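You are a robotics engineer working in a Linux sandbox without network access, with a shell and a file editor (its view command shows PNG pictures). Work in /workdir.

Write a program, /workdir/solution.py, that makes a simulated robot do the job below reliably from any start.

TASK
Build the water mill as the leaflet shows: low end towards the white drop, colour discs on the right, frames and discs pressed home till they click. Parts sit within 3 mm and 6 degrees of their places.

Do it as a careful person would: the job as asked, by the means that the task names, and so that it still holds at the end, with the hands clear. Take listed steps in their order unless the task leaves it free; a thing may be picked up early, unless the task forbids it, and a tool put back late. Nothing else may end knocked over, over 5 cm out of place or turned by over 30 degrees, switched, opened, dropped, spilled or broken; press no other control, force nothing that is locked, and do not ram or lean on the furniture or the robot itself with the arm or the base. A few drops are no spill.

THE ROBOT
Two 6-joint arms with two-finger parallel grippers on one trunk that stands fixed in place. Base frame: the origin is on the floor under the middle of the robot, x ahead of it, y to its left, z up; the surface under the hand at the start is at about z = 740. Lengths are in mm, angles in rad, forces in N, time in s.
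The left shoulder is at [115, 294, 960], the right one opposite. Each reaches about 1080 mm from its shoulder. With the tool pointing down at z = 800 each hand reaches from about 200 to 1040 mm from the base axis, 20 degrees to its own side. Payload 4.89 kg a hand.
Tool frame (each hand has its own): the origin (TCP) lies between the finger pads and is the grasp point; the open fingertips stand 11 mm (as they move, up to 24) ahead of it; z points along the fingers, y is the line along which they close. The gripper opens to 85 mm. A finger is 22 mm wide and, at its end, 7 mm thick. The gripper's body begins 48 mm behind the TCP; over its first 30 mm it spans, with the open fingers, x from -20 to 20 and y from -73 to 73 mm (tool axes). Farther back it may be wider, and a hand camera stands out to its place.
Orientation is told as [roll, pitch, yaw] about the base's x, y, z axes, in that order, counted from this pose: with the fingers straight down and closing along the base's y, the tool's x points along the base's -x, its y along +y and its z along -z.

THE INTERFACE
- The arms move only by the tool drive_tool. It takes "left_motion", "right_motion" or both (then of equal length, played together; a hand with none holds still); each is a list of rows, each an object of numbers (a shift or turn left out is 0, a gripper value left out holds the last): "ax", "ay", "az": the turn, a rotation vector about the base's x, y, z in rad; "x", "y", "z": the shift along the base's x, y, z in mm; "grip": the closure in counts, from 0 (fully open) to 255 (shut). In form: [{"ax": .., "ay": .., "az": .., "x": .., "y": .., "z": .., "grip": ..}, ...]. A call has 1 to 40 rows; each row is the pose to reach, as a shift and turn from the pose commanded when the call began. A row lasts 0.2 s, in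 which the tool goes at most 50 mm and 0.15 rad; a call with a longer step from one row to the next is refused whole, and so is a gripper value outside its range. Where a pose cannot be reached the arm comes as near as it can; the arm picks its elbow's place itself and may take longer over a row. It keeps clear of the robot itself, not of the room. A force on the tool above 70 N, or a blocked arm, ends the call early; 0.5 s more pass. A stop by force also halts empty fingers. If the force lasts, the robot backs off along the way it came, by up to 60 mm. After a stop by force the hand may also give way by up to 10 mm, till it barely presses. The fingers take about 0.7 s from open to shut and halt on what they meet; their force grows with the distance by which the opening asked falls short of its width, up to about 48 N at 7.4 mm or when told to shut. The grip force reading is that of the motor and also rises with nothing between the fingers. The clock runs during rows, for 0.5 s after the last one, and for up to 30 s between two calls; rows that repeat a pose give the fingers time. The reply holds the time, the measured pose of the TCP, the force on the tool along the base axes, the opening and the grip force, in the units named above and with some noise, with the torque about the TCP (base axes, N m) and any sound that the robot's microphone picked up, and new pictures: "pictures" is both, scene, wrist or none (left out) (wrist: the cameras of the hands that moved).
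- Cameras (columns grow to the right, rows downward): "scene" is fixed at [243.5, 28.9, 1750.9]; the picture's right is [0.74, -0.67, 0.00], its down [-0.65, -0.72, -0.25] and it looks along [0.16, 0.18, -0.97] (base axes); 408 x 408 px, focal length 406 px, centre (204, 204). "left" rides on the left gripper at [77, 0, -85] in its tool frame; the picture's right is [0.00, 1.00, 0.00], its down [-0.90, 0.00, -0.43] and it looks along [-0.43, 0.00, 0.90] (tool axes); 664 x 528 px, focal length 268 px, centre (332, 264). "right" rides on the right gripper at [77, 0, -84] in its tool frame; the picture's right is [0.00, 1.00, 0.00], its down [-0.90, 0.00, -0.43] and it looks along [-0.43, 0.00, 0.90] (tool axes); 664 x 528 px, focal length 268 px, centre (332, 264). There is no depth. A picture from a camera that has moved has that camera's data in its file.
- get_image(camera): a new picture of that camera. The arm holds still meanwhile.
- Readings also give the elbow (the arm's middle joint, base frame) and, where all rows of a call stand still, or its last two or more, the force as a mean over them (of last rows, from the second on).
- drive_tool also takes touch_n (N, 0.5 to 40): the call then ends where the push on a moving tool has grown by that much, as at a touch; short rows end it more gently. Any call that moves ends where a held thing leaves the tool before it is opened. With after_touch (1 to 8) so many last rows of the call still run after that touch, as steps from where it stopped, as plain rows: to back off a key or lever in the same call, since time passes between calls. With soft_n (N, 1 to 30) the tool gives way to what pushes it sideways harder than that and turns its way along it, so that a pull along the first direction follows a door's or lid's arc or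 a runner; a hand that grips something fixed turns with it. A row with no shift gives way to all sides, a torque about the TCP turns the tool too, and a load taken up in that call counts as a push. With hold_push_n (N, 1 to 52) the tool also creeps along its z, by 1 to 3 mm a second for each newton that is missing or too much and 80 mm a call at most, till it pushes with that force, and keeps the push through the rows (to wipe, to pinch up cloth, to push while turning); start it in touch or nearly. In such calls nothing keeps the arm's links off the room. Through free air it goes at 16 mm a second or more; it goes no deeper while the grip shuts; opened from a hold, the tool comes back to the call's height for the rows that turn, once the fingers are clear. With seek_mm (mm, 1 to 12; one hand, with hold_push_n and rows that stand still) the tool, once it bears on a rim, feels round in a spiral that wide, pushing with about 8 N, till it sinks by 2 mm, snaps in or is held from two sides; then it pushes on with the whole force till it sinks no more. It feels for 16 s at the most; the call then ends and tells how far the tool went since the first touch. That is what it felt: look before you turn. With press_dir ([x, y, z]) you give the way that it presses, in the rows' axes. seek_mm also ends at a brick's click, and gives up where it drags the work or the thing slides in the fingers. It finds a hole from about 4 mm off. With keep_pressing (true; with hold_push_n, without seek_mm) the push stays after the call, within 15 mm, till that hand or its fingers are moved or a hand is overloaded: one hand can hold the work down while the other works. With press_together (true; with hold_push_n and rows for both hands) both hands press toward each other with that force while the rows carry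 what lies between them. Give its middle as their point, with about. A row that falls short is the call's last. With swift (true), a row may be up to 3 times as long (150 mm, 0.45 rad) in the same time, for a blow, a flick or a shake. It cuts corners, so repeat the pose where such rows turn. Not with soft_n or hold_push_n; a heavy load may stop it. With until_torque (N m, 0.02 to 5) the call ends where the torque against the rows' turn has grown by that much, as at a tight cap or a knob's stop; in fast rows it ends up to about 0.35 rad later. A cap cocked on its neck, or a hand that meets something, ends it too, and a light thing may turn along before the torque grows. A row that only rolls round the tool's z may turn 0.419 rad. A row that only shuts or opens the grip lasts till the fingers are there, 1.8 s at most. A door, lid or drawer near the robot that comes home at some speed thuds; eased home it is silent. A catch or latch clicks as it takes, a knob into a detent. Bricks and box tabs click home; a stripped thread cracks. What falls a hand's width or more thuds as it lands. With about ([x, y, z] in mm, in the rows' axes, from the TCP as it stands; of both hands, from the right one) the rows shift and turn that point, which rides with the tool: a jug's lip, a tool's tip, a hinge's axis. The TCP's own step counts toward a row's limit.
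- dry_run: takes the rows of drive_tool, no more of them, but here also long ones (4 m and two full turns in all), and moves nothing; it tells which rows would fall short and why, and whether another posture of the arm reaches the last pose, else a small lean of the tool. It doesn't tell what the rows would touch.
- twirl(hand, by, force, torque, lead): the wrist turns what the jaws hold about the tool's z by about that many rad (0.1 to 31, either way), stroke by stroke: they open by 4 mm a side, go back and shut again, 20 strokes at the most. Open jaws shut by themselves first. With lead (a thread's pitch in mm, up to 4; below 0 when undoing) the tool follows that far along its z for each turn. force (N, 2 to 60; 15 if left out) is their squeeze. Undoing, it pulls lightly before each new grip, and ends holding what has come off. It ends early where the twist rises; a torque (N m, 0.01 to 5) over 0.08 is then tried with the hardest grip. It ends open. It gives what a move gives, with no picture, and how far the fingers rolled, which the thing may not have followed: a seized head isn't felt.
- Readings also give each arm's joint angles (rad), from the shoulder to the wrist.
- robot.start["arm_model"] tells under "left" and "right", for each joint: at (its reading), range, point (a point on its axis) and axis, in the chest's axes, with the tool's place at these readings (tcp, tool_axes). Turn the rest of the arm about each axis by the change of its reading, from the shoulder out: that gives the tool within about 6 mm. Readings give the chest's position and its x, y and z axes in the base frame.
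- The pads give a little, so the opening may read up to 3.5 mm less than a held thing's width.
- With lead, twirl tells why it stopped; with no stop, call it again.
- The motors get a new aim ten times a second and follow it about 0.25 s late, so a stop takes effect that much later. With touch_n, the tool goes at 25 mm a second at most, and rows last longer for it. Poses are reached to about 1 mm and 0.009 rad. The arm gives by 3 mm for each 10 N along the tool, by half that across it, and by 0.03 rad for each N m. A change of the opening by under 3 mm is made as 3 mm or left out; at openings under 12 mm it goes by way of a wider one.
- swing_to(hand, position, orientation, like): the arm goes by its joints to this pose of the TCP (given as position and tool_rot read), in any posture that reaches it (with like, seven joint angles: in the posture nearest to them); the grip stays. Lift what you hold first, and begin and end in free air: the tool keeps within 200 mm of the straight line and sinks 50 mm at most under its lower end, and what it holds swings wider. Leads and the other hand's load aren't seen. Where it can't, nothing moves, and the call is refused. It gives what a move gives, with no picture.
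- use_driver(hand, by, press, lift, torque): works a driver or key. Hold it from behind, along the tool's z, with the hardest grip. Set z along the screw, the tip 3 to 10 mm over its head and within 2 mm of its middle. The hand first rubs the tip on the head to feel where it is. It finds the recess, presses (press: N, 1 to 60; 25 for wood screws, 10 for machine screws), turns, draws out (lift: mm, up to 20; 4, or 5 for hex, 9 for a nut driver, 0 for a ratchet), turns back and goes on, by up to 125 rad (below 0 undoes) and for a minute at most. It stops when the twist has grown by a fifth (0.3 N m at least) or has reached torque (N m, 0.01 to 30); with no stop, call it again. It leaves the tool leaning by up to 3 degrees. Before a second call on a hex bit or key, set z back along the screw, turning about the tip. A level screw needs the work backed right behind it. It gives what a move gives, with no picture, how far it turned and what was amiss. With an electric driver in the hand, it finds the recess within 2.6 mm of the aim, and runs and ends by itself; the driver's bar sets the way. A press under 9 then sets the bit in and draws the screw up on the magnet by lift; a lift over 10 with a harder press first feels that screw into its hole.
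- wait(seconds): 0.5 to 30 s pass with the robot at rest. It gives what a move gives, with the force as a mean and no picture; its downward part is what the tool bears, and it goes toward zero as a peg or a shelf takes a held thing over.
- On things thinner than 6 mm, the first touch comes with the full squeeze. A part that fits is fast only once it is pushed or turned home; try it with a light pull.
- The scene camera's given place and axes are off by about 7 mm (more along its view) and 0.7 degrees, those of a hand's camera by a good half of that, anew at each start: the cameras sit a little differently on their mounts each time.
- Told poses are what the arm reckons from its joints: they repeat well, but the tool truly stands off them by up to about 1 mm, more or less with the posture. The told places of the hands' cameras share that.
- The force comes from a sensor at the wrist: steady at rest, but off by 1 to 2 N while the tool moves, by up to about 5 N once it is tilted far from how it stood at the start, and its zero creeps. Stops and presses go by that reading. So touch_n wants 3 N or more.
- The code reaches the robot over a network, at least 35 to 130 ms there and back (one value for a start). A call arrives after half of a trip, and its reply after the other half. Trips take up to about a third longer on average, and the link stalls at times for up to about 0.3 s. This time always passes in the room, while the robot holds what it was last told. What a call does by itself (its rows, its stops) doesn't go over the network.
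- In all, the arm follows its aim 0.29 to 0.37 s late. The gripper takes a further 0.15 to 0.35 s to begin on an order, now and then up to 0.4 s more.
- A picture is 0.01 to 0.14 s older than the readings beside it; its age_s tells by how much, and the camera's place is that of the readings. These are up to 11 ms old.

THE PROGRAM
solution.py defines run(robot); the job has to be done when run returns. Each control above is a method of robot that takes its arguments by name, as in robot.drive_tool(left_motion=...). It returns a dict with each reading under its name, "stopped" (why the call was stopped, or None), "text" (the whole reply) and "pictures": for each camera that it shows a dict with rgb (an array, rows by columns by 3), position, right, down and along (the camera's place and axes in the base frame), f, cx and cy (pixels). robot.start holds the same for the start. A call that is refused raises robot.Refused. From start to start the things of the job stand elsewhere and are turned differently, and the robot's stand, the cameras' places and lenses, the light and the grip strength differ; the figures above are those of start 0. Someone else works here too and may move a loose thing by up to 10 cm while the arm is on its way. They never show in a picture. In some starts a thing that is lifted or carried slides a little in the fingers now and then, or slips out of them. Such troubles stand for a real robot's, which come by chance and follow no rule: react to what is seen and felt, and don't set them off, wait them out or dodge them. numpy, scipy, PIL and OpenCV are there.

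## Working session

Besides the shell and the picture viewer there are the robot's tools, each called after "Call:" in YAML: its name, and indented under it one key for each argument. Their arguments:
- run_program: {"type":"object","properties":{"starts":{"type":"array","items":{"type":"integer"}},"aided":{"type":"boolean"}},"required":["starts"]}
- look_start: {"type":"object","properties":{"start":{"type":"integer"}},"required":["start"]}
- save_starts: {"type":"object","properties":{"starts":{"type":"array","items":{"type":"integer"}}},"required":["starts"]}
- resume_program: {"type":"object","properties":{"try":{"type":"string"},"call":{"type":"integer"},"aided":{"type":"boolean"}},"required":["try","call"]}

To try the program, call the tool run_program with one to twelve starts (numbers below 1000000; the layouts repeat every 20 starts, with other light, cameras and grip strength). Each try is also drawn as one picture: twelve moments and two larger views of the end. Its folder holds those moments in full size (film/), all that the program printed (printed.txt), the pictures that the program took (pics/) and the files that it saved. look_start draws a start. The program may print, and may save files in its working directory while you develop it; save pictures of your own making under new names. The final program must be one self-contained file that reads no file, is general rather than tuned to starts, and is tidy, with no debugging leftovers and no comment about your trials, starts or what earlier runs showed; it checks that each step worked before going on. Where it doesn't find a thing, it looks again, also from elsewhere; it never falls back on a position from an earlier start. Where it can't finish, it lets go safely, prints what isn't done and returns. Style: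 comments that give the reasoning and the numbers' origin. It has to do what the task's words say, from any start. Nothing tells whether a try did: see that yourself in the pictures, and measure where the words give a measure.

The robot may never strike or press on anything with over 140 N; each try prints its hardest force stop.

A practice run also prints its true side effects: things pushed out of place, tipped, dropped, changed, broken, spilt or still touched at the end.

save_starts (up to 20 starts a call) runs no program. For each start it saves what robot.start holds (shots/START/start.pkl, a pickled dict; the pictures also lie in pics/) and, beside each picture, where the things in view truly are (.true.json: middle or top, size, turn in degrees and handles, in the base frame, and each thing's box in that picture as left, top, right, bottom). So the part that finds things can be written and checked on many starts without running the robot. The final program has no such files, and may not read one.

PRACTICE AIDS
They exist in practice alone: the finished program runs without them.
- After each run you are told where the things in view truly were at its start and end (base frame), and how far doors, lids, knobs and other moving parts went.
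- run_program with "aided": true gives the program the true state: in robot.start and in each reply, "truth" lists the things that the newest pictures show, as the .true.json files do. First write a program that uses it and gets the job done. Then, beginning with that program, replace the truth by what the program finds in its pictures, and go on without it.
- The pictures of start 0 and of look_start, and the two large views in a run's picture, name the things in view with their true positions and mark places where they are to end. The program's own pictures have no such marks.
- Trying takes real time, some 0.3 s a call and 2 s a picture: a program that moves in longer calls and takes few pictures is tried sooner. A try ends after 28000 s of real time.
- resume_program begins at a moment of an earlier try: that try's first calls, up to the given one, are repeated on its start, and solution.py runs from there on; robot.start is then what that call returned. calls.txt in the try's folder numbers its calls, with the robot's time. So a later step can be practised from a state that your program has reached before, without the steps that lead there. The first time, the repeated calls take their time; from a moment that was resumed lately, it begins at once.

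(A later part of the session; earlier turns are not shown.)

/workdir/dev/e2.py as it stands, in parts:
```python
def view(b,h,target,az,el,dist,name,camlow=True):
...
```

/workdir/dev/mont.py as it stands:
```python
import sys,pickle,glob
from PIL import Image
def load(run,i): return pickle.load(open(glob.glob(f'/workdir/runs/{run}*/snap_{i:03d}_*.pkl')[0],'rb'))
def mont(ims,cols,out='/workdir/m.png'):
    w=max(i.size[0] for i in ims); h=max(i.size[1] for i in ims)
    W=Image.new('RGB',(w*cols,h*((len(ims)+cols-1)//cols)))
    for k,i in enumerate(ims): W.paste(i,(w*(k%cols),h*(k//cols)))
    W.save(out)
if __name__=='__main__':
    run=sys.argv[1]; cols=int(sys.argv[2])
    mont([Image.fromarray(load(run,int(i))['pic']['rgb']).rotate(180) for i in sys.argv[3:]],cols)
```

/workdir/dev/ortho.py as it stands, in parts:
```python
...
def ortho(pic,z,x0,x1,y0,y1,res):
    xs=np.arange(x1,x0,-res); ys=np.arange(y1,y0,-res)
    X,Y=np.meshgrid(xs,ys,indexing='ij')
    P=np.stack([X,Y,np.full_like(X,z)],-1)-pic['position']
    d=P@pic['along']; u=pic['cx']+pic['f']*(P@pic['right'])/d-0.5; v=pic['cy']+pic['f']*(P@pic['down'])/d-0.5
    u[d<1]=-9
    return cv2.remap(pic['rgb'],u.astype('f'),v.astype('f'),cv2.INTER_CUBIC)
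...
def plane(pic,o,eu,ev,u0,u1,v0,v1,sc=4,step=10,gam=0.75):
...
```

View /workdir/m.png

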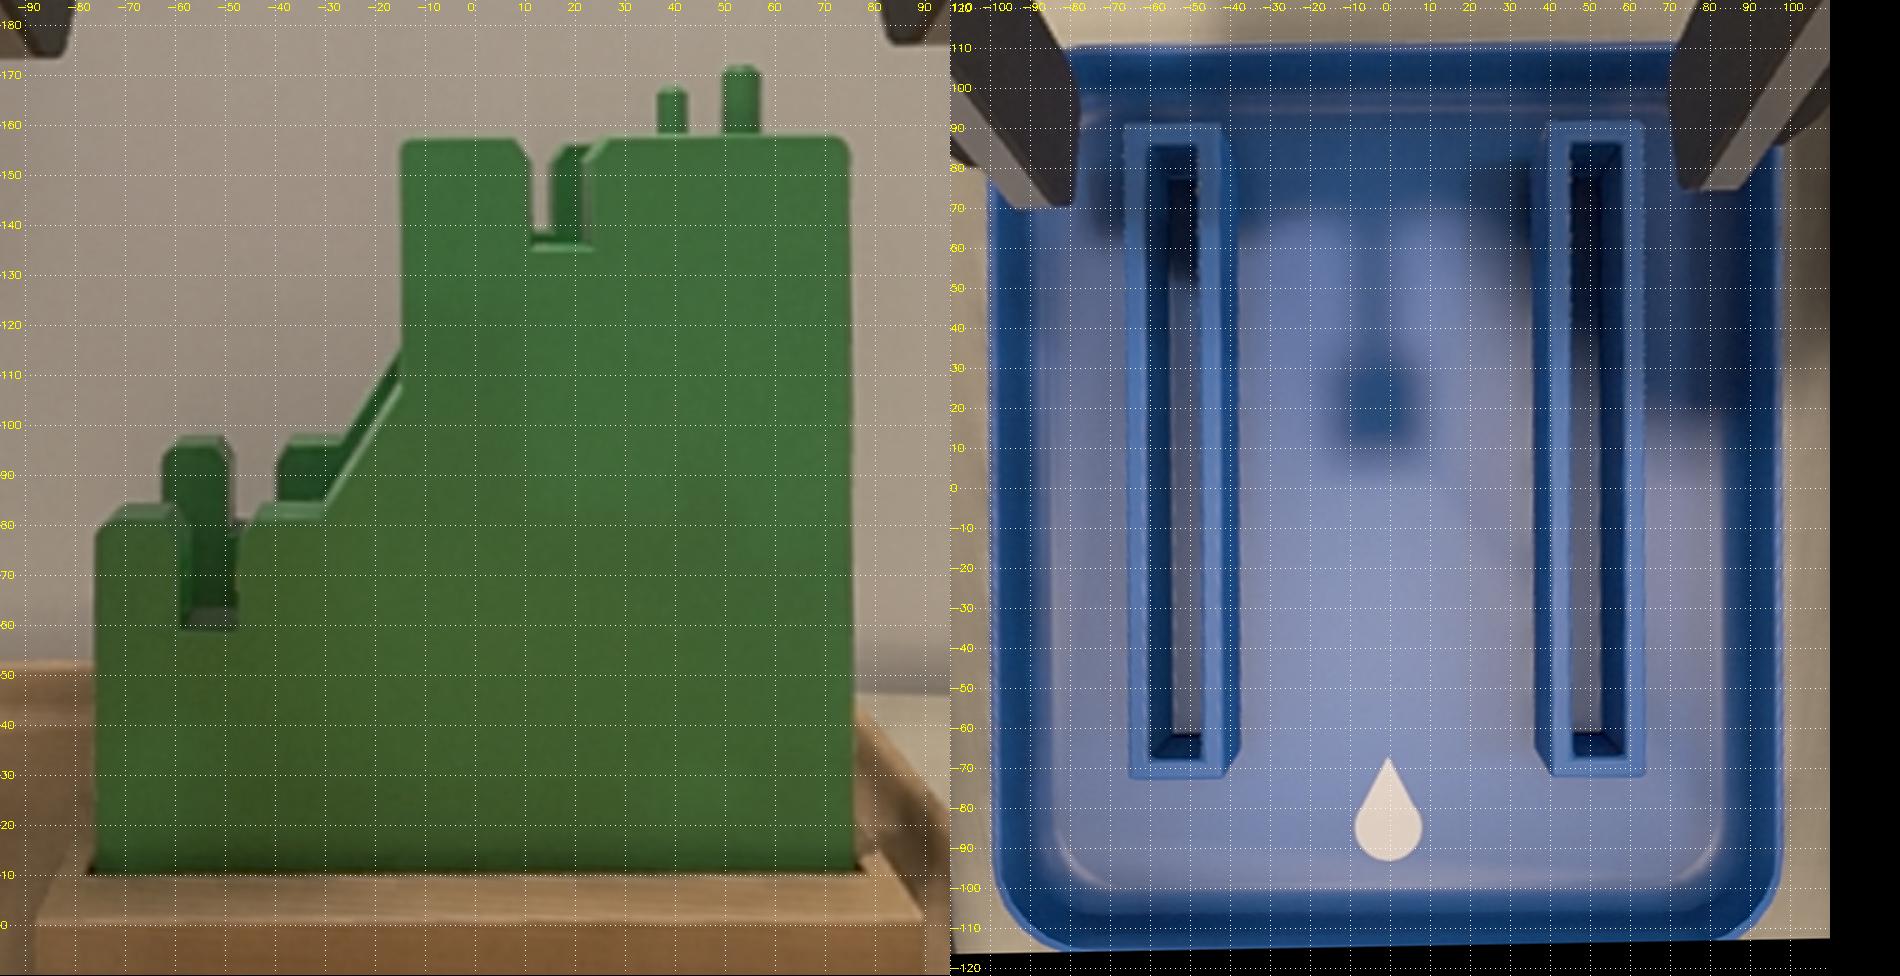

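```bash
cd /workdir; cat > dev/eng.py <<'EOF'
import numpy as np, cv2
from scipy.spatial import ConvexHull
from scipy.spatial.transform import Rotation as Rot

def unit(v):
    v=np.asarray(v,float); return v/np.linalg.norm(v,axis=-1,keepdims=True)
def pose(p=(0,0,0),R=None):
    T=np.eye(4); T[:3,3]=p
    if R is not None: T[:3,:3]=R
    return T
def turn(w): return Rot.from_rotvec(w).as_matrix()
def rotvec(R): return Rot.from_matrix(R).as_rotvec()
def flat(x,y,z,yaw): return pose((x,y,z),turn([0,0,yaw]))
inv=np.linalg.inv
def apply(T,P): return np.asarray(P,float)@T[:3,:3].T+T[:3,3]

def box(x0,x1,y0,y1,z0,z1): return np.array([(x,y,z) for x in(x0,x1) for y in(y0,y1) for z in(z0,z1)],float)
def prism(outline,axis,a,b):
    o=np.asarray(outline,float)
    return np.vstack([np.insert(o,axis,c,axis=1) for c in (a,b)])
def circle(r,n=32,c=(0,0)):
    t=np.arange(n)*2*np.pi/n; r=r*(1+(np.pi/n)**2/4)
    return np.c_[c[0]+r*np.cos(t),c[1]+r*np.sin(t)]
def rounded(a,b,r,n=4):
    return np.array([(sx*(a-r)+r*np.cos(t),sy*(b-r)+r*np.sin(t)) for k,(sx,sy) in enumerate([(1,1),(-1,1),(-1,-1),(1,-1)]) for t in (k+np.linspace(0,1,n+1))*np.pi/2])

class Model:
    def __init__(s,pieces,spacing=2.0,counts=None):
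        # pieces: (vertices, colour, edge radius); colour None: hides only
        s.planes=[];rows=[];s.counts=[];s.verts=[p[0] for p in pieces];s.cols=[p[1] for p in pieces]
        s.names=sorted({p[1] for p in pieces if p[1]})
        for k,(V,col,rad) in enumerate(pieces):
            H=ConvexHull(V); E=H.equations
            s.planes.append(np.unique(E.round(5),axis=0))
            if not col: continue
            for i,(tri,nb) in enumerate(zip(H.simplices,H.neighbors)):
                for j in range(3):
                    n1,n2=E[i,:3],E[nb[j],:3]
                    if nb[j]<i or n1@n2>0.9999: continue
                    a,b=V[np.delete(tri,j)]; L=np.linalg.norm(b-a)
                    n=max(1,int(L/spacing)); r=rad if n1@n2<0.85 else 0
                    for t in (np.arange(n)+.5)/n:
                        rows.append(np.r_[a+t*(b-a)-r*(n1+n2)/(1+n1@n2),(b-a)/L,n1,n2,r,s.names.index(col),k,a+t*(b-a)])
        s.centre=np.vstack(s.verts).mean(0); s.radius=np.linalg.norm(np.vstack(s.verts)-s.centre,axis=1).max()
        if not rows: return
        A=np.array(rows); keep=np.ones(len(A),bool)
        n1,n2=A[:,6:9],A[:,9:12]; c=(n1*n2).sum(1)[:,None]
        for na,nb in((n1,n2),(n2,n1)):
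            Q=A[:,15:18]+0.15*na-0.1*unit(nb-c*na)
            for k,E in enumerate(s.planes):
                keep&=~((Q@E[:,:3].T+E[:,3]<0).all(1)&(A[:,14]!=k))
        A=A[keep]
        s.P,s.T,s.N1,s.N2,s.r,s.col,s.piece=A[:,:3],A[:,3:6],A[:,6:9],A[:,9:12],A[:,12],A[:,13].astype(int),A[:,14].astype(int)
    def depth(s,eye,D,shrink=0.0):
        # first hit t along eye+t*D, and the piece
        best=np.full(len(D),np.inf); who=np.full(len(D),-1)
        for k,E in enumerate(s.planes):
            num=-(E[:,:3]@eye+E[:,3]+shrink); den=D@E[:,:3].T
            with np.errstate(divide='ignore',invalid='ignore'): t=num/den
            t0=np.where(den<0,t,0).max(1); t1=np.where(den>=0,t,np.inf).min(1)
            hit=(t0<t1)&(t0<best); best[hit]=t0[hit]; who[hit]=k
        return best,who

CAM_AXES=np.array([[0,1,0],[-0.9018,0,-0.4321],[-0.4321,0,0.9018]]).T
class View:
    def __init__(s,pic,hand=None,fix=None):
        s.rgb=pic['rgb']; s.f=pic['f']; s.c=np.array([pic['cx'],pic['cy']])-0.5; s.hand=hand
        R=Rot.from_matrix(np.array([pic['right'],pic['down'],pic['along']]).T).as_matrix()
        s.told=pose(pic['position'],R); s.T=s.told if fix is None else s.told@fix
        s.img=s.rgb.astype(np.float32); s.hiders=[]
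    def project(s,X):
        C=apply(inv(s.T),X); return s.c+s.f*C[...,:2]/np.maximum(C[...,2:],1e-3)
    def rays(s,uv):
        return np.concatenate([(uv-s.c)/s.f,np.ones(uv.shape[:-1]+(1,))],-1)@s.T[:3,:3].T
    def onto(s,uv,z):
        D=s.rays(np.asarray(uv,float)); return s.T[:3,3]+D*((z-s.T[2,3])/D[...,2:])

def contour(view,model,T,hiders=()):
    eye=apply(inv(T),view.T[:3,3]); V=unit(eye-model.P)
    a,b=(model.N1*V).sum(1),(model.N2*V).sum(1); cosang=(model.N1*model.N2).sum(1)
    sil=a*b<0; crease=(a>0.12)&(b>0.12)&(cosang<0.82)
    i=np.flatnonzero(sil|crease); sil=sil[i]
    out=unit(np.cross(model.T[i],V[i])); mid=unit(model.N1[i]+model.N2[i])
    out*=np.sign((out*mid).sum(1))[:,None]
    P=model.P[i]+model.r[i,None]*np.where(sil[:,None],out,mid)
    ok=(model.depth(eye,P-eye,0.08)[0]>1-1.0/np.linalg.norm(P-eye,axis=1))&(np.abs((model.T[i]*V[i]).sum(1))<0.97)
    X=apply(T,P); uv=view.project(X); h,w=view.rgb.shape[:2]
    ok&=(uv[:,0]>4)&(uv[:,0]<w-5)&(uv[:,1]>4)&(uv[:,1]<h-5)&(apply(inv(view.T),X)[:,2]>20)
    i,P,X,uv,sil,out=i[ok],P[ok],X[ok],uv[ok],sil[ok],out[ok]
    t=unit(view.project(apply(T,P+0.1*model.T[i]))-uv); n=np.c_[-t[:,1],t[:,0]]
    n*=np.sign((n*(view.project(apply(T,P+0.1*out))-uv)).sum(1))[:,None]
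    z=apply(inv(view.T),X)[:,2]; ok=np.ones(len(i),bool)
    for m,Tm in list(hiders)+view.hiders:
        e=apply(inv(Tm),view.T[:3,3])
        for side in(-2.5,2.5):
            ok&=m.depth(e,view.rays(uv+side*n)@Tm[:3,:3])[0]>z-1
    return dict(i=i[ok],P=P[ok],uv=uv[ok],n=n[ok],sil=sil[ok])

def profiles(img,uv,n,reach,step=0.5):
    s=np.arange(-reach,reach+1e-6,step); t=np.c_[-n[:,1],n[:,0]]; acc=0
    for k in(-1,0,1):
        Q=(uv[:,None]+s[None,:,None]*n[:,None]+k*t[:,None]).astype(np.float32)
        acc=acc+cv2.remap(img,Q[...,0],Q[...,1],cv2.INTER_CUBIC,borderMode=cv2.BORDER_REPLICATE)
    return s,acc/3
def peak(s,g,prior):
    k=np.clip((g*np.exp(-0.5*(s/prior)**2)).argmax(1),1,len(s)-2); r=np.arange(len(g))
    for _ in range(3): k=np.clip(k+(g[r,k+1]>g[r,k])-1*(g[r,k-1]>g[r,k]),1,len(s)-2)
    a,b,c=g[r,k-1],g[r,k],g[r,k+1]; ok=(b>=a)&(b>=c)
    return s[k]+(s[1]-s[0])*np.clip(0.5*(a-c)/np.minimum(a-2*b+c,-1e-6),-1,1),np.where(ok,b,0)
def fine_edges(view,c,reach):
    s,p=profiles(view.img,c['uv'],c['n'],reach+1)
    g=np.linalg.norm(p[:,3:]-p[:,:-3],axis=2); lum=p.mean((1,2))
    d,st=peak((s[3:]+s[:-3])/2,g,reach*0.7)
    return d,np.clip((st/(lum+25)-0.08)/0.25,0,1)
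def draw(view,items,sc=3,crop=None):
    im=cv2.resize((255*(view.rgb/255.)**0.75).astype('uint8'),None,fx=sc,fy=sc,interpolation=cv2.INTER_CUBIC)
    allp=[]
    for k,(m,T) in enumerate(items):
        c=contour(view,m,T,[x for j,x in enumerate(items) if j!=k]); allp.append(c['uv'])
        for p,sl in zip(c['uv'],c['sil']):
            q=np.round((p+0.5)*sc-0.5).astype(int); im[q[1]:q[1]+2,q[0]:q[0]+2]=(255,0,255) if sl else (0,255,255)
    if crop:
        a=np.vstack(allp); lo=np.maximum(a.min(0)-crop,0)*sc; hi=(a.max(0)+crop)*sc
        im=im[int(lo[1]):int(hi[1]),int(lo[0]):int(hi[0])]
    return im[::-1,::-1].copy()
EOF
cat > dev/shapefit.py <<'EOF'
# bundle adjustment with shape parameters (development only)
from eng import *
from scipy.spatial import cKDTree
def delta(x): return pose(x[:3],turn(x[3:]))
def bundle(objs,views,fix,iters=(5,4,3,2,2,2),fixsig=(4,4,4,.007,.007,.007),viewsig=(0.4,0.4,0.4,.001,.001,.001),verbose=True,fitf=False):
    # objs: dict(make, par, free, T, sig, views)
    hands=sorted(fix); dv=[np.zeros(6) for v in views]; fx={h:np.r_[fix[h][:3,3],rotvec(fix[h][:3,:3])] for h in hands}; fx0={h:(fx[h].copy() if fixsig[0]<1 else np.zeros(6)) for h in hands}
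    for o in objs: o.setdefault('T0',o['T'].copy()); o.setdefault('par0',dict(o['par']))
    for reach in iters:
        for v,d in zip(views,dv): v.T=v.told@delta(fx[v.hand])@delta(d)
        n=6*len(hands)+6*len(views)+2; 
        for o in objs: o['k']=n; n+=6+len(o['free']); o['m']=Model(o['make'](**o['par']))
        H=np.zeros((n,n)); g=np.zeros(n); rs=[]
        for o in objs:
            m=o['m']; dP=[]
            for name in o['free']:
                # shift of each sample with the parameter: least-norm move that keeps it on its two planes
                p2=dict(o['par']); p2[name]+=0.01; pcs=o['make'](**p2); D=np.zeros_like(m.P)
                for k,(V,col,rad) in enumerate(pcs):
                    sel=np.flatnonzero(m.piece==k); dV=(V-m.verts[k])/0.01
                    if not len(sel) or not np.abs(dV).max()>1e-6: continue
                    W=m.verts[k][None]-m.P[sel][:,None]; al=(W*m.T[sel][:,None]).sum(2); off=np.linalg.norm(W-al[...,None]*m.T[sel][:,None],axis=2)
                    ia=np.where(al<0,off,1e9).argmin(1); ib=np.where(al>0,off,1e9).argmin(1); r=np.arange(len(sel))
                    t=(-al[r,ia]/(al[r,ib]-al[r,ia]))[:,None]; D[sel]=dV[ia]*(1-t)+dV[ib]*t
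                dP.append(D)
            for vi in o['views']:
                v=views[vi]; c=contour(v,m,o['T'],[(q['m'],q['T']) for q in objs if q is not o])
                if len(c['i'])<5: continue
                d,w=fine_edges(v,c,reach); w=w/(1+(d/(reach*0.25))**2)
                X=apply(o['T'],c['P']); C=apply(inv(v.T),X)
                G=v.f/C[:,2:]*np.c_[c['n'],-(c['n']*C[:,:2]).sum(1)/C[:,2]]; Gw=G@v.T[:3,:3].T
                J=np.zeros((len(d),n)); Jc=-np.c_[G,np.cross(C,G)]
                k=6*hands.index(v.hand); J[:,k:k+6]=Jc; k=6*len(hands)+6*vi; J[:,k:k+6]=Jc
                k=6*len(hands)+6*len(views); q=(c['uv']-v.c); J[:,k]=(q*c['n']).sum(1); J[:,k+1]=J[:,k]*(q*q).sum(1)/v.f**2
                k=o['k']; J[:,k:k+6]=np.c_[Gw,np.cross(X-o['T'][:3,3],Gw)]
                for j,D in enumerate(dP): J[:,k+6+j]=((D[c['i']]@o['T'][:3,:3].T)*Gw).sum(1)
                H+=J.T@(J*w[:,None]); g+=J.T@(w*d); rs.append((vi,len(d),round(float(np.sqrt((w*d*d).sum()/w.sum())),2)))
            k=o['k']; e=np.r_[o['T'][:3,3]-o['T0'][:3,3],rotvec(o['T'][:3,:3]@o['T0'][:3,:3].T),[o['par'][a]-o['par0'][a] for a in o['free']]]
            sg=np.r_[o['sig'],[5]*len(o['free'])]; i=np.arange(k,k+len(sg)); H[i,i]+=1/sg**2; g[i]-=e/sg**2
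        for j,h in enumerate(hands): i=np.arange(6*j,6*j+6); H[i,i]+=1/np.array(fixsig)**2; g[i]-=(fx[h]-fx0[h])/np.array(fixsig)**2
        for j,d in enumerate(dv): i=6*len(hands)+np.arange(6*j,6*j+6); H[i,i]+=1/np.array(viewsig)**2; g[i]-=d/np.array(viewsig)**2
        kf=6*len(hands)+6*len(views); H[kf,kf]+=1e12; H[kf+1,kf+1]+=1e12
        x=np.linalg.solve(H,g)
        if fitf:
            H2=H.copy(); H2[kf,kf]-=1e12-1; H2[kf+1,kf+1]-=1e12-1; print('f,k1',np.linalg.solve(H2,g)[kf:kf+2])
        for j,h in enumerate(hands): fx[h]+=x[6*j:6*j+6]
        for j in range(len(dv)): k=6*len(hands)+6*j; dv[j]+=x[k:k+6]
        for o in objs:
            k=o['k']; o['T']=pose(o['T'][:3,3]+x[k:k+3],turn(x[k+3:k+6])@o['T'][:3,:3])
            for j,a in enumerate(o['free']): o['par'][a]+=x[k+6+j]
    sd=np.sqrt(np.diag(np.linalg.inv(H)))
    for v,d in zip(views,dv): v.T=v.told@delta(fx[v.hand])@delta(d)
    for o in objs: o['m']=Model(o['make'](**o['par']))
    if verbose:
        print('res',rs)
        for j,h in enumerate(hands): print(h,'fix',fx[h][:3].round(2),np.degrees(fx[h][3:]).round(2),'sd',sd[6*j:6*j+3].round(2))
        for o in objs:
            print(o['make'].__name__,o['T'][:3,3].round(2),Rot.from_matrix(o['T'][:3,:3]).as_euler('xyz',True).round(2),' '.join(f"{a}={o['par'][a]:.2f}({sd[o['k']+6+j]:.1f})" for j,a in enumerate(o['free'])))
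    return {h:delta(fx[h]) for h in hands},dv
EOF
cat > dev/shapes.py <<'EOF'
from eng import *
def basin(a=115,b=100,r=24,h=22,y=52,x=10,ol=82,ow=12,il=76.7,iw=6.7,top=26,floor=4,dx=-98,dr=10,dt=-76):
    P=[]
    for s in(-1,1):
        c=s*y
        P+=[(box(x-ol,x+ol,c-ow,c-iw,floor,top),'blue',0.3),(box(x-ol,x+ol,c+iw,c+ow,floor,top),'blue',0.3),
            (box(x-ol,x-il,c-iw,c+iw,floor,top),'blue',0.3),(box(x+il,x+ol,c-iw,c+iw,floor,top),'blue',0.3)]
    P.append((box(-100,100,-85,85,0,floor),None,0))
    P.append((prism(np.vstack([circle(dr,16,(dx,0)),[(dt,0)]]),2,floor+0.1,floor+0.4),'white',0))
    return P
def frame(l=75,t=6,top=160,sx=-15,low=84,kx=-30,kz=108,ux=17.5,lx=-53,nw=6.2,ub=138,lb=62,px=53,pr=4,pt=174,ch=3.5,cr=2.5,cl=5):
    O=[[(-l,0),(lx-nw,0),(lx-nw,low-ch),(lx-nw-ch,low),(-l+cl,low),(-l,low-cl)],
       [(lx-nw,0),(lx+nw,0),(lx+nw,lb),(lx-nw,lb)],
       [(lx+nw,0),(kx,0),(kx,low),(lx+nw+ch,low),(lx+nw,low-ch)],
       [(kx,0),(sx,0),(sx,kz),(kx,low)],
       [(sx,0),(ux-nw,0),(ux-nw,top-ch),(ux-nw-ch,top),(sx+cr,top),(sx,top-cr)],
       [(ux-nw,0),(ux+nw,0),(ux+nw,ub),(ux-nw,ub)],
       [(ux+nw,0),(l,0),(l,top-cr),(l-cr,top),(ux+nw+ch,top),(ux+nw,top-ch)]]
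    return [(prism(o,1,-t,t),'green',0.8) for o in O]+[(prism(circle(pr,16,(px,0)),2,top-1,pt),'green',1.5)]
def wheel(R=38,w=22,pt=3,hr=8,hl=44,ar=5,s=60,l=78):
    return [(prism(circle(R,48),1,-w,-w+pt),'red',0.5),(prism(circle(R,48),1,w-pt,w),'red',0.5),
            (prism(circle(R-4,16),1,-w+pt+0.5,w-pt-0.5),None,0),
            (prism(circle(hr,24),1,-hl,hl),'red',0.5),(prism(circle(ar,24),1,-l,s),'white',0.8)]
def disc(R=24,h=16):
    return [(prism(circle(R,48),2,0,h),'white',0.8)]
def strainer(a=24.5,b=46.5,r=4,t=3,ta=13,tb=7,h=36):
    return [(prism(rounded(a,b,r),2,0,t),'white',0.3),(box(-ta,ta,-tb,tb,t,h),'white',2.5)]
def hopper(a=28,b=50,r=5,h=72,z1=54,sa=11,z0=22,wl=2):
    top=rounded(a,b,r)
    return [(prism(top,2,z1,h),'orange',0.5),(np.vstack([np.insert(rounded(a,b,r),2,z1,axis=1),np.insert(rounded(sa+1,sa+1,1),2,z0,axis=1)]),'orange',0),(box(-sa,sa,-sa,sa,0,z0),'orange',0.5)]
EOF
cat > dev/fit1.py <<'EOF'
import sys,inspect; sys.path.insert(0,'/workdir/dev')
from mont import *
from shapefit import *
from shapes import *
def O(make,T,views,free='',sig=(3,3,.3,.001,.001,.05),**kw):
    par={k:float(v.default) for k,v in inspect.signature(make).parameters.items()}; par.update(kw)
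    return dict(make=make,par=par,free=free.split(),T=T,sig=np.array(sig,float),views=views)
def show(views,objs,pairs,sc=3,cols=3,crop=12):
    ims=[Image.fromarray(draw(views[vi],[(objs[k]['m'],objs[k]['T']) for k in ks],sc,crop)) for vi,ks in pairs]
    mont(ims,cols)
rad=np.radians
if __name__=='__main__':
    views=[View(load('003',i)['pic'],'right' if i<15 else 'left') for i in range(1,19)]
    objs=[O(basin,flat(511,165,740,rad(-1)),[5,6,7,8]),
          O(frame,flat(532,464,749,rad(4)),[10,11,17]),O(frame,flat(529,521,749,rad(4)),[10,11,17]),
          O(wheel,flat(503,-95,787,rad(3)),[0,1,4,12,13]),O(strainer,flat(408,-159,745,rad(2)),[3,4,2]),O(hopper,flat(408,-29,748,rad(-1)),[2,4,13]),
          O(disc,flat(396,376,745,0),[9,16,17])]
    fix={'left':np.eye(4),'right':np.eye(4)}
    fix,dv=bundle(objs,views,fix,iters=(8,8,6,5,4,3))
    show(views,objs,[(5,[0]),(8,[0]),(10,[1,2]),(0,[3]),(4,[3,4,5]),(13,[3,5])],2)
EOF
time python3 dev/fit1.py
```

```text
res [(5, 771, 0.62), (6, 597, 0.81), (7, 793, 0.42), (8, 773, 0.65), (10, 399, 0.78), (11, 516, 0.6), (17, 564, 0.65), (10, 123, 0.73), (11, 281, 0.49), (17, 448, 0.53), (0, 250, 0.57), (1, 256, 0.41), (4, 144, 0.45), (12, 275, 0.46), (13, 258, 0.53), (3, 153, 0.35), (4, 241, 0.78), (2, 181, 0.5), (2, 152, 0.52), (4, 290, 0.59), (13, 239, 0.74), (9, 82, 0.56), (16, 10, 0.5)]
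left fix [4.34 0.78 7.21] [ 1.3  -0.71 -0.84] sd [0.63 0.58 0.51]
right fix [-1.49  0.86  2.28] [-0.33  0.46 -0.04] sd [0.28 0.23 0.18]
basin [512.53 166.95 738.98] [-0.29 -0.1  -0.42] 
frame [531.77 466.25 749.58] [ 0.15 -0.03  3.74] 
frame [527.41 522.39 748.52] [0.01 0.06 3.36] 
wheel [503.92 -93.4  786.91] [ 0.03 -0.   -0.09] 
strainer [ 408.15 -158.14  746.54] [-0.01  0.    2.59] 
hopper [407.15 -28.09 747.51] [-0.04  0.01 -0.45] 
disc [394.98 373.08 744.86] [ 0.    0.   -0.46] 
real	0m5.884s
user	0m7.319s
sys	0m0.370s
```

View /workdir/m.png

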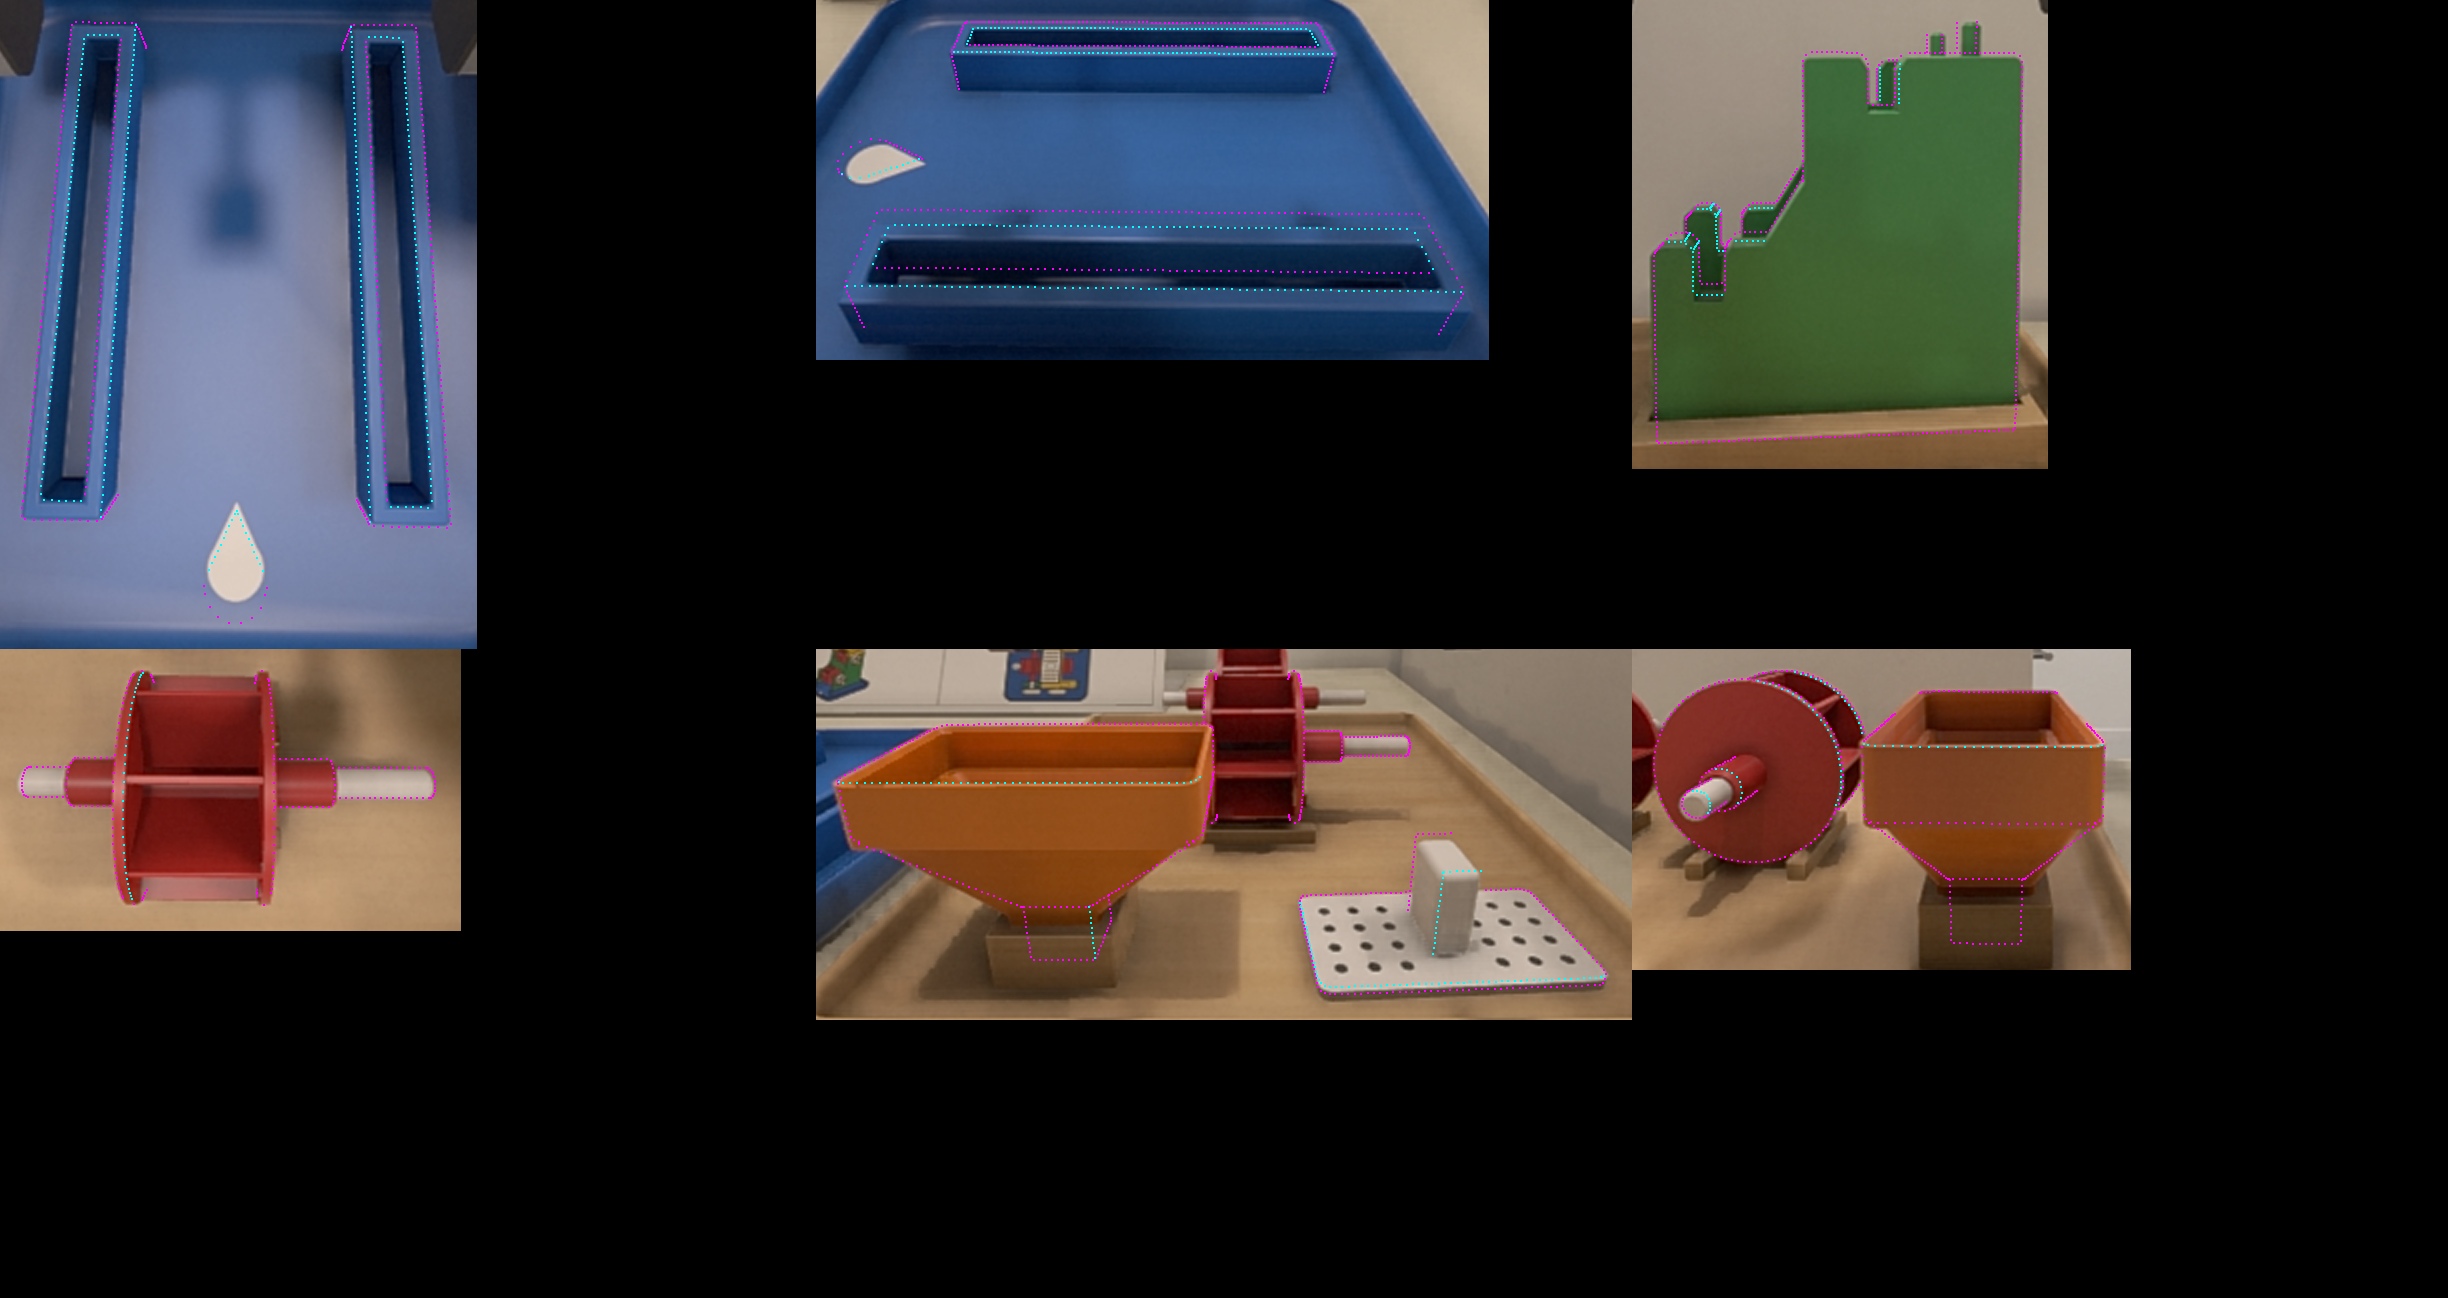

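```bash
cd /workdir; cat > dev/fit2.py <<'EOF'
from fit1 import *
from ortho import plane
views=[View(load('003',i)['pic'],'right' if i<15 else 'left') for i in range(1,19)]
rack=Model([(box(-85,85,-45,45,-4,12.5),None,0)])
sock=Model([(box(-19,19,-19,19,-3,17),None,0)])
for v in views: v.hiders=[(rack,flat(530.5,492.5,749,rad(4))),(sock,flat(408,-29,748,rad(-1)))]
objs=[O(basin,flat(511,165,740,rad(-1)),[5,6,7,8],'y ol ow il iw top dx dr dt',top=22,floor=3,y=53,dx=-95,dr=9,dt=-75),
      O(frame,flat(532,464,749,rad(4)),[10,11,17],'top sx low kx kz ux lx nw ub lb px pr ch cl l',top=158,low=82,kz=106,ub=136,lb=60,px=55),
      O(wheel,flat(503,-95,787,rad(-1)),[0,1,4,12,13],'w pt hr hl ar s l R'),O(strainer,flat(408,-159,745,rad(2)),[3,4,2],'a b t ta tb h r'),O(hopper,flat(408,-29,748,rad(-1)),[2,4,13],'a b r z1 sa z0 h',sa=13,z0=20),
      O(disc,flat(396,376,745,0),[9,16,17]),O(frame,flat(529,521,749,rad(4)),[10,11,17],top=158,low=82,kz=106,ub=136,lb=60,px=55)]
fix={'left':np.eye(4),'right':np.eye(4)}
fix,dv=bundle(objs,views,fix,iters=(8,8,6,5,4,3,3,2,2,2),fitf=False)
print(np.round(dv,3)[:,:3].tolist())
pickle.dump(fix,open('dev/fix0.pkl','wb'))
show(views,objs,[(5,[0]),(8,[0]),(10,[1,6]),(17,[1,6]),(4,[2,3,4]),(13,[2,4])],2)
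EOF
cd dev; time python3 fit2.py 2>&1 | sed 's/dev\///' ; cd ..
```

```text
/workdir/shapefit.py:37: RuntimeWarning: invalid value encountered in scalar divide
  H+=J.T@(J*w[:,None]); g+=J.T@(w*d); rs.append((vi,len(d),round(float(np.sqrt((w*d*d).sum()/w.sum())),2)))
res [(5, 757, 0.3), (6, 587, 0.44), (7, 780, 0.19), (8, 758, 0.35), (10, 325, 0.25), (11, 421, 0.3), (17, 469, 0.32), (0, 244, 0.26), (1, 248, 0.23), (4, 139, 0.27), (12, 272, 0.34), (13, 255, 0.42), (3, 155, 0.21), (4, 243, 0.24), (2, 183, 0.17), (2, 154, 0.2), (4, 243, 0.42), (13, 210, 0.27), (9, 81, 0.42), (16, 10, 0.65), (10, 130, 0.44), (11, 263, 0.47), (17, 396, 0.43)]
left fix [ 2.39 -4.34  9.  ] [ 0.05 -0.53 -0.26] sd [0.72 0.68 0.59]
right fix [-2.12  1.89  2.33] [0.03 0.18 0.18] sd [0.3  0.26 0.47]
basin [512.85 164.51 739.65] [-0.01 -0.04 -0.77] y=52.48(0.1) ol=81.39(0.2) ow=11.82(0.0) il=76.25(0.2) iw=6.59(0.0) top=24.45(0.2) dx=-92.79(0.3) dr=9.23(0.1) dt=-73.04(0.5)
frame [532.62 464.62 748.83] [-0.04 -0.04  3.69] top=158.88(0.3) sx=-14.28(0.2) low=83.27(0.3) kx=-30.30(0.4) kz=108.63(0.7) ux=18.07(0.2) lx=-52.43(0.2) nw=5.65(0.1) ub=137.15(0.4) lb=61.13(0.4) px=55.42(0.2) pr=3.71(0.1) ch=4.23(0.2) cl=3.55(0.4) l=75.56(0.2)
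wheel [503.8  -94.92 786.03] [ 0.04  0.   -0.52] w=22.39(0.1) pt=3.29(0.1) hr=7.88(0.1) hl=44.99(0.2) ar=4.96(0.1) s=53.92(0.5) l=77.60(0.3) R=38.26(0.1)
strainer [ 408.07 -160.3   746.22] [ 0.01 -0.01  2.42] a=25.29(0.1) b=47.69(0.2) t=1.04(0.2) ta=13.40(0.5) tb=6.10(0.2) h=32.88(0.3) r=4.55(0.5)
hopper [407.13 -28.18 748.  ] [ 0.01 -0.   -0.54] a=27.46(0.1) b=50.05(0.2) r=3.81(0.4) z1=54.31(0.5) sa=13.34(0.3) z0=19.70(0.5) h=71.23(0.4)
disc [395.94 373.21 744.84] [ 0.01  0.   -0.16] 
frame [528.97 521.96 749.6 ] [0.03 0.08 3.47] 
[[0.262, 0.412, 0.165], [0.235, 0.291, 0.004], [0.877, 0.16, -0.437], [-0.937, 0.344, 0.484], [0.078, -0.798, -0.195], [-0.136, -0.254, 1.735], [-0.081, 0.706, -3.297], [-0.211, -0.519, 0.548], [0.332, -0.004, 0.525], [0.113, 0.215, -0.066], [0.05, -0.262, -0.171], [0.065, -0.37, 0.245], [-0.124, 0.123, 0.101], [-0.544, -0.026, 0.384], [0.0, 0.0, 0.0], [0.0, 0.0, 0.0], [0.066, 0.098, 0.079], [-0.042, -0.141, 0.011]]
Traceback (most recent call last):
  File "/workdir/fit2.py", line 14, in <module>
    pickle.dump(fix,open('fix0.pkl','wb'))
                    ~~~~^^^^^^^^^^^^^^^^^^^^^
FileNotFoundError: [Errno 2] No such file or directory: 'fix0.pkl'
real	0m7.798s
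user	0m11.984s
sys	0m0.220s
```

```bash
cd /workdir; sed -i 's/fitf=False)$/fitf=True)/; s/show(views.*/show(views,objs,[(5,[0]),(6,[0]),(8,[0]),(10,[1,6]),(17,[1,6]),(4,[2,3,4])],2)/' dev/fit2.py; python3 dev/fit2.py 2>&1 | grep f,k1
```

```text
f,k1 [0.01778406 0.00155274]
f,k1 [0.01710698 0.00239998]
f,k1 [0.00987042 0.00094209]
f,k1 [0.00899614 0.0008992 ]
f,k1 [0.00816463 0.00185489]
f,k1 [0.00749273 0.00171931]
f,k1 [0.00721422 0.00184154]
f,k1 [0.0073739  0.00073343]
f,k1 [0.00686547 0.00033567]
f,k1 [0.00617146 0.00016228]
```

View /workdir/m.png

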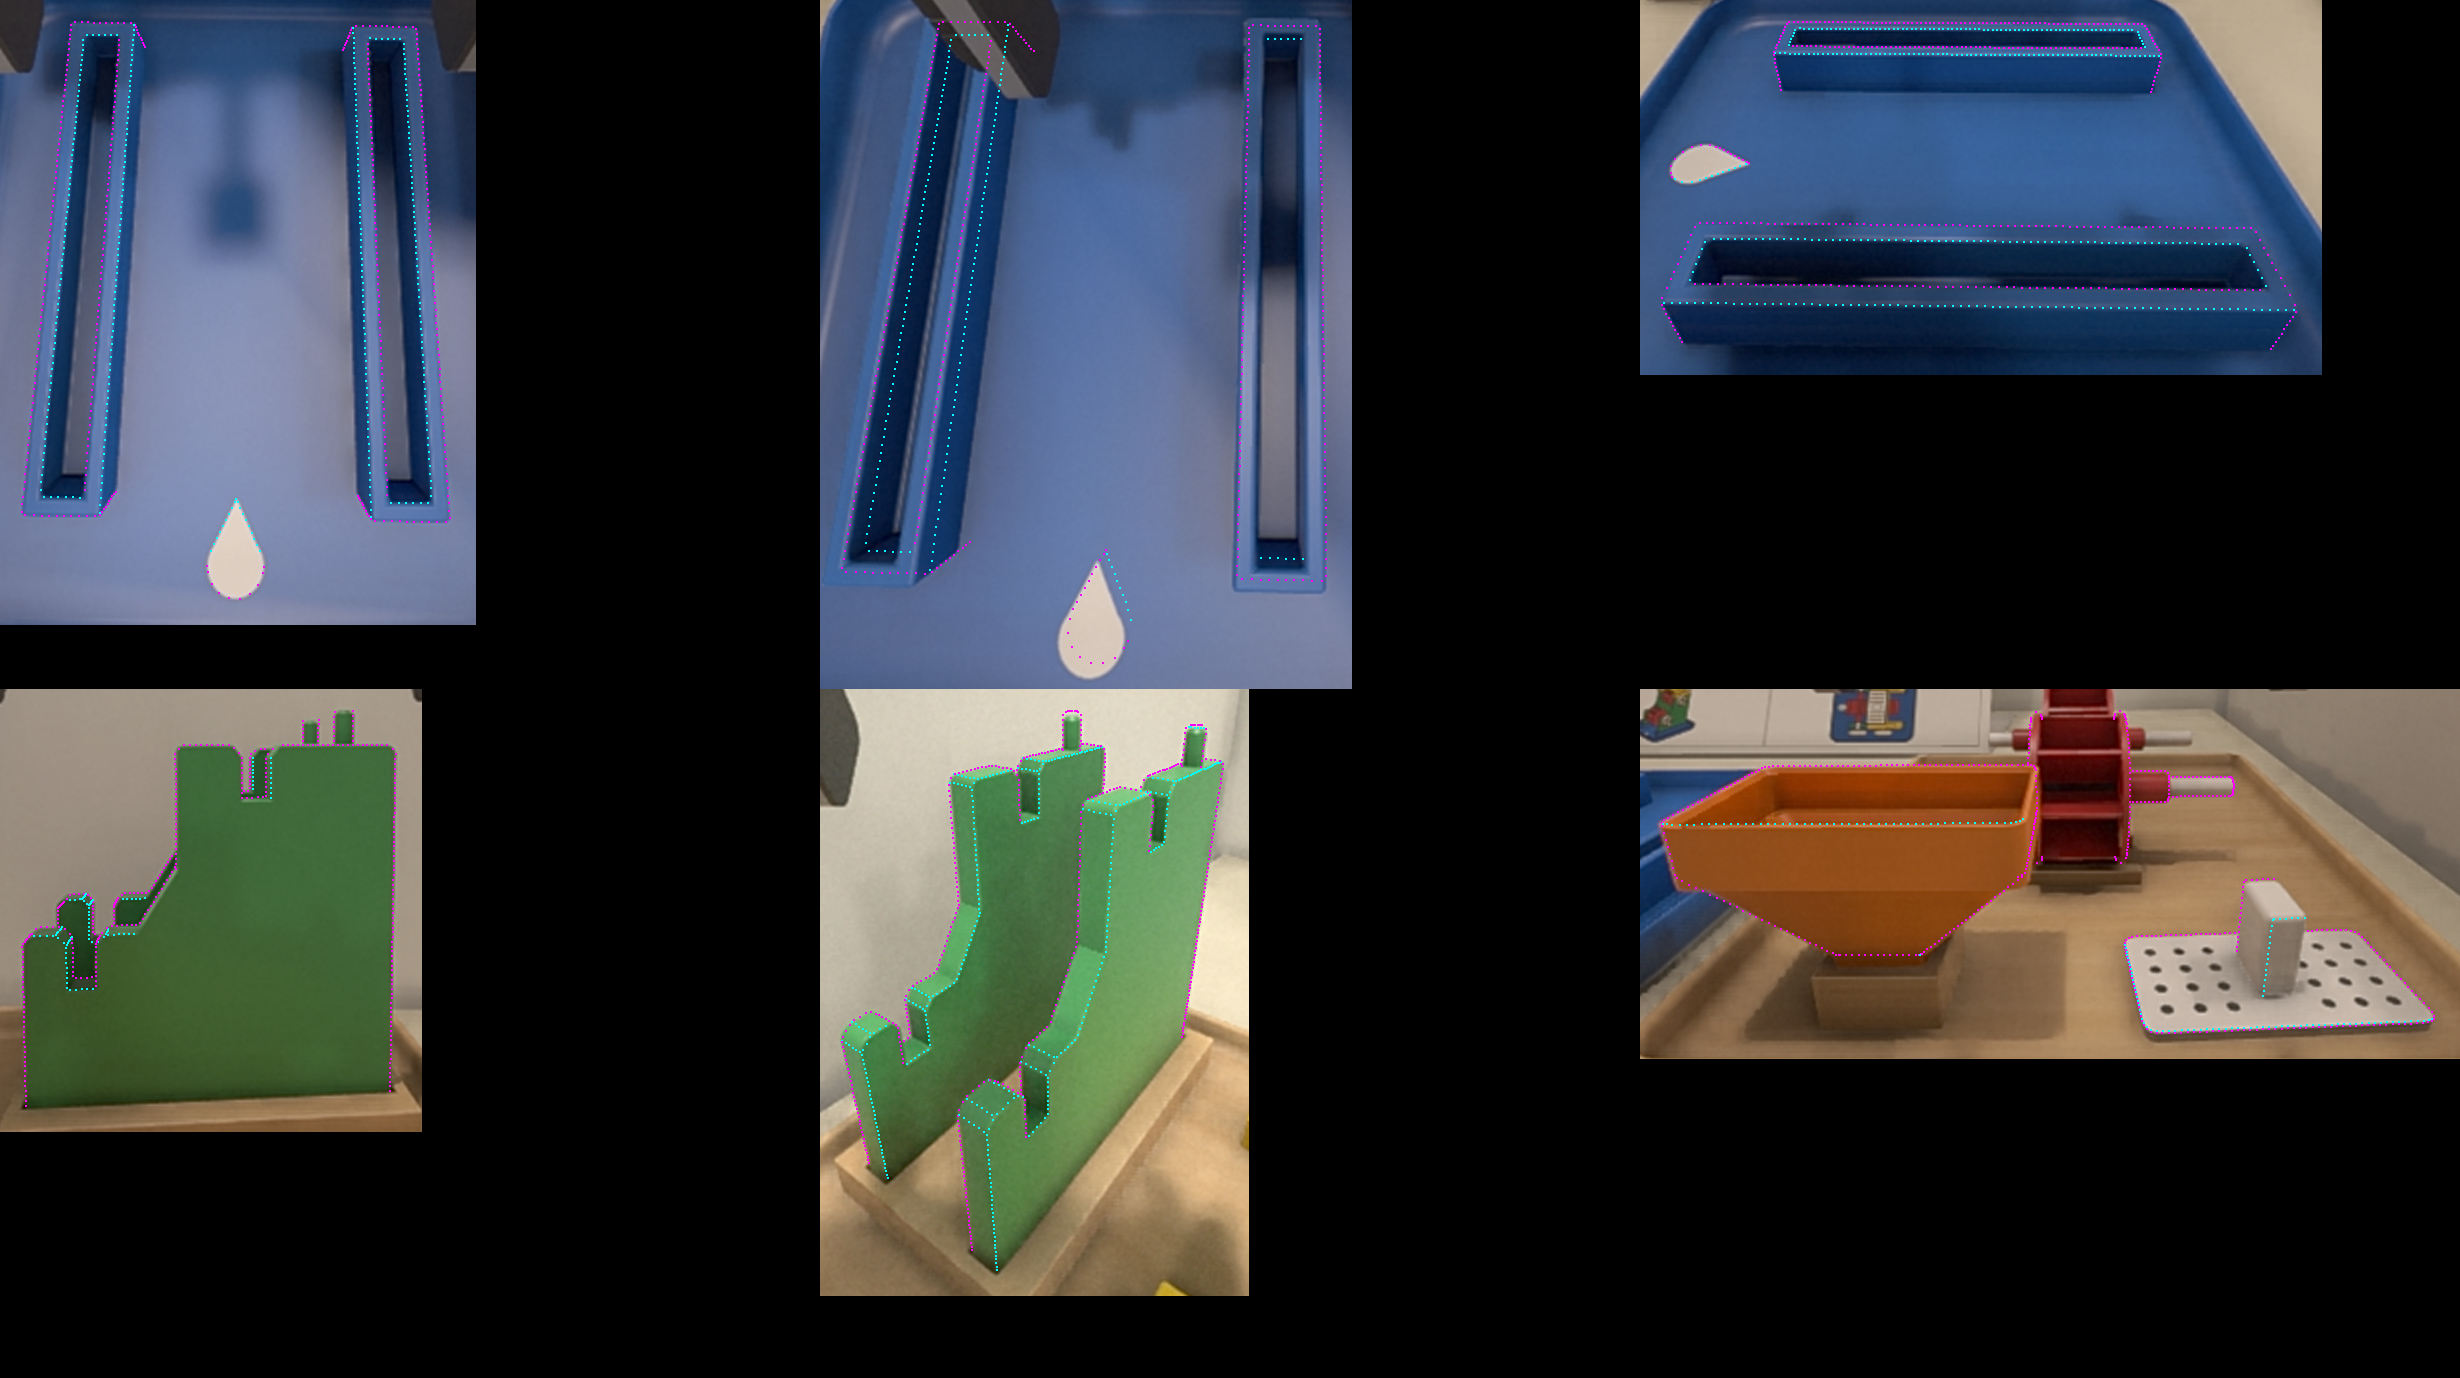

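```bash
cd /workdir; python3 -c "
import sys; sys.path.insert(0,'dev')
from mont import *
from ortho import *
a=np.radians(94); ex=np.array([np.cos(a),np.sin(a),0]); ey=np.array([-ex[1],ex[0],0]); ez=np.array([0,0,1.])
fix=pickle.load(open('dev/fix0.pkl','rb'))
def P(i):
    p=dict(load('003',i)['pic']); T=np.eye(4); T[:3,:3]=np.array([p['right'],p['down'],p['along']]).T; T[:3,3]=p['position']; T=T@fix['left' if i>14 else 'right']
    p['position']=T[:3,3]; p['right'],p['down'],p['along']=T[:3,:3].T; return p
o=np.array([536,365,745.])
ims=[plane(P(15),o+44*ez,-ex,-ey,-60,60,-70,70,4),plane(P(15),o+16*ez,-ex,-ey,-60,60,-70,70,4),plane(P(16),o+60*ey,-ex,ez,-60,60,-10,130,4),plane(P(10),o-45*ex,-ey,ez,-70,70,-20,120,4)]
mont([Image.fromarray(i) for i in ims],4)"
```

```text
(no output)
```

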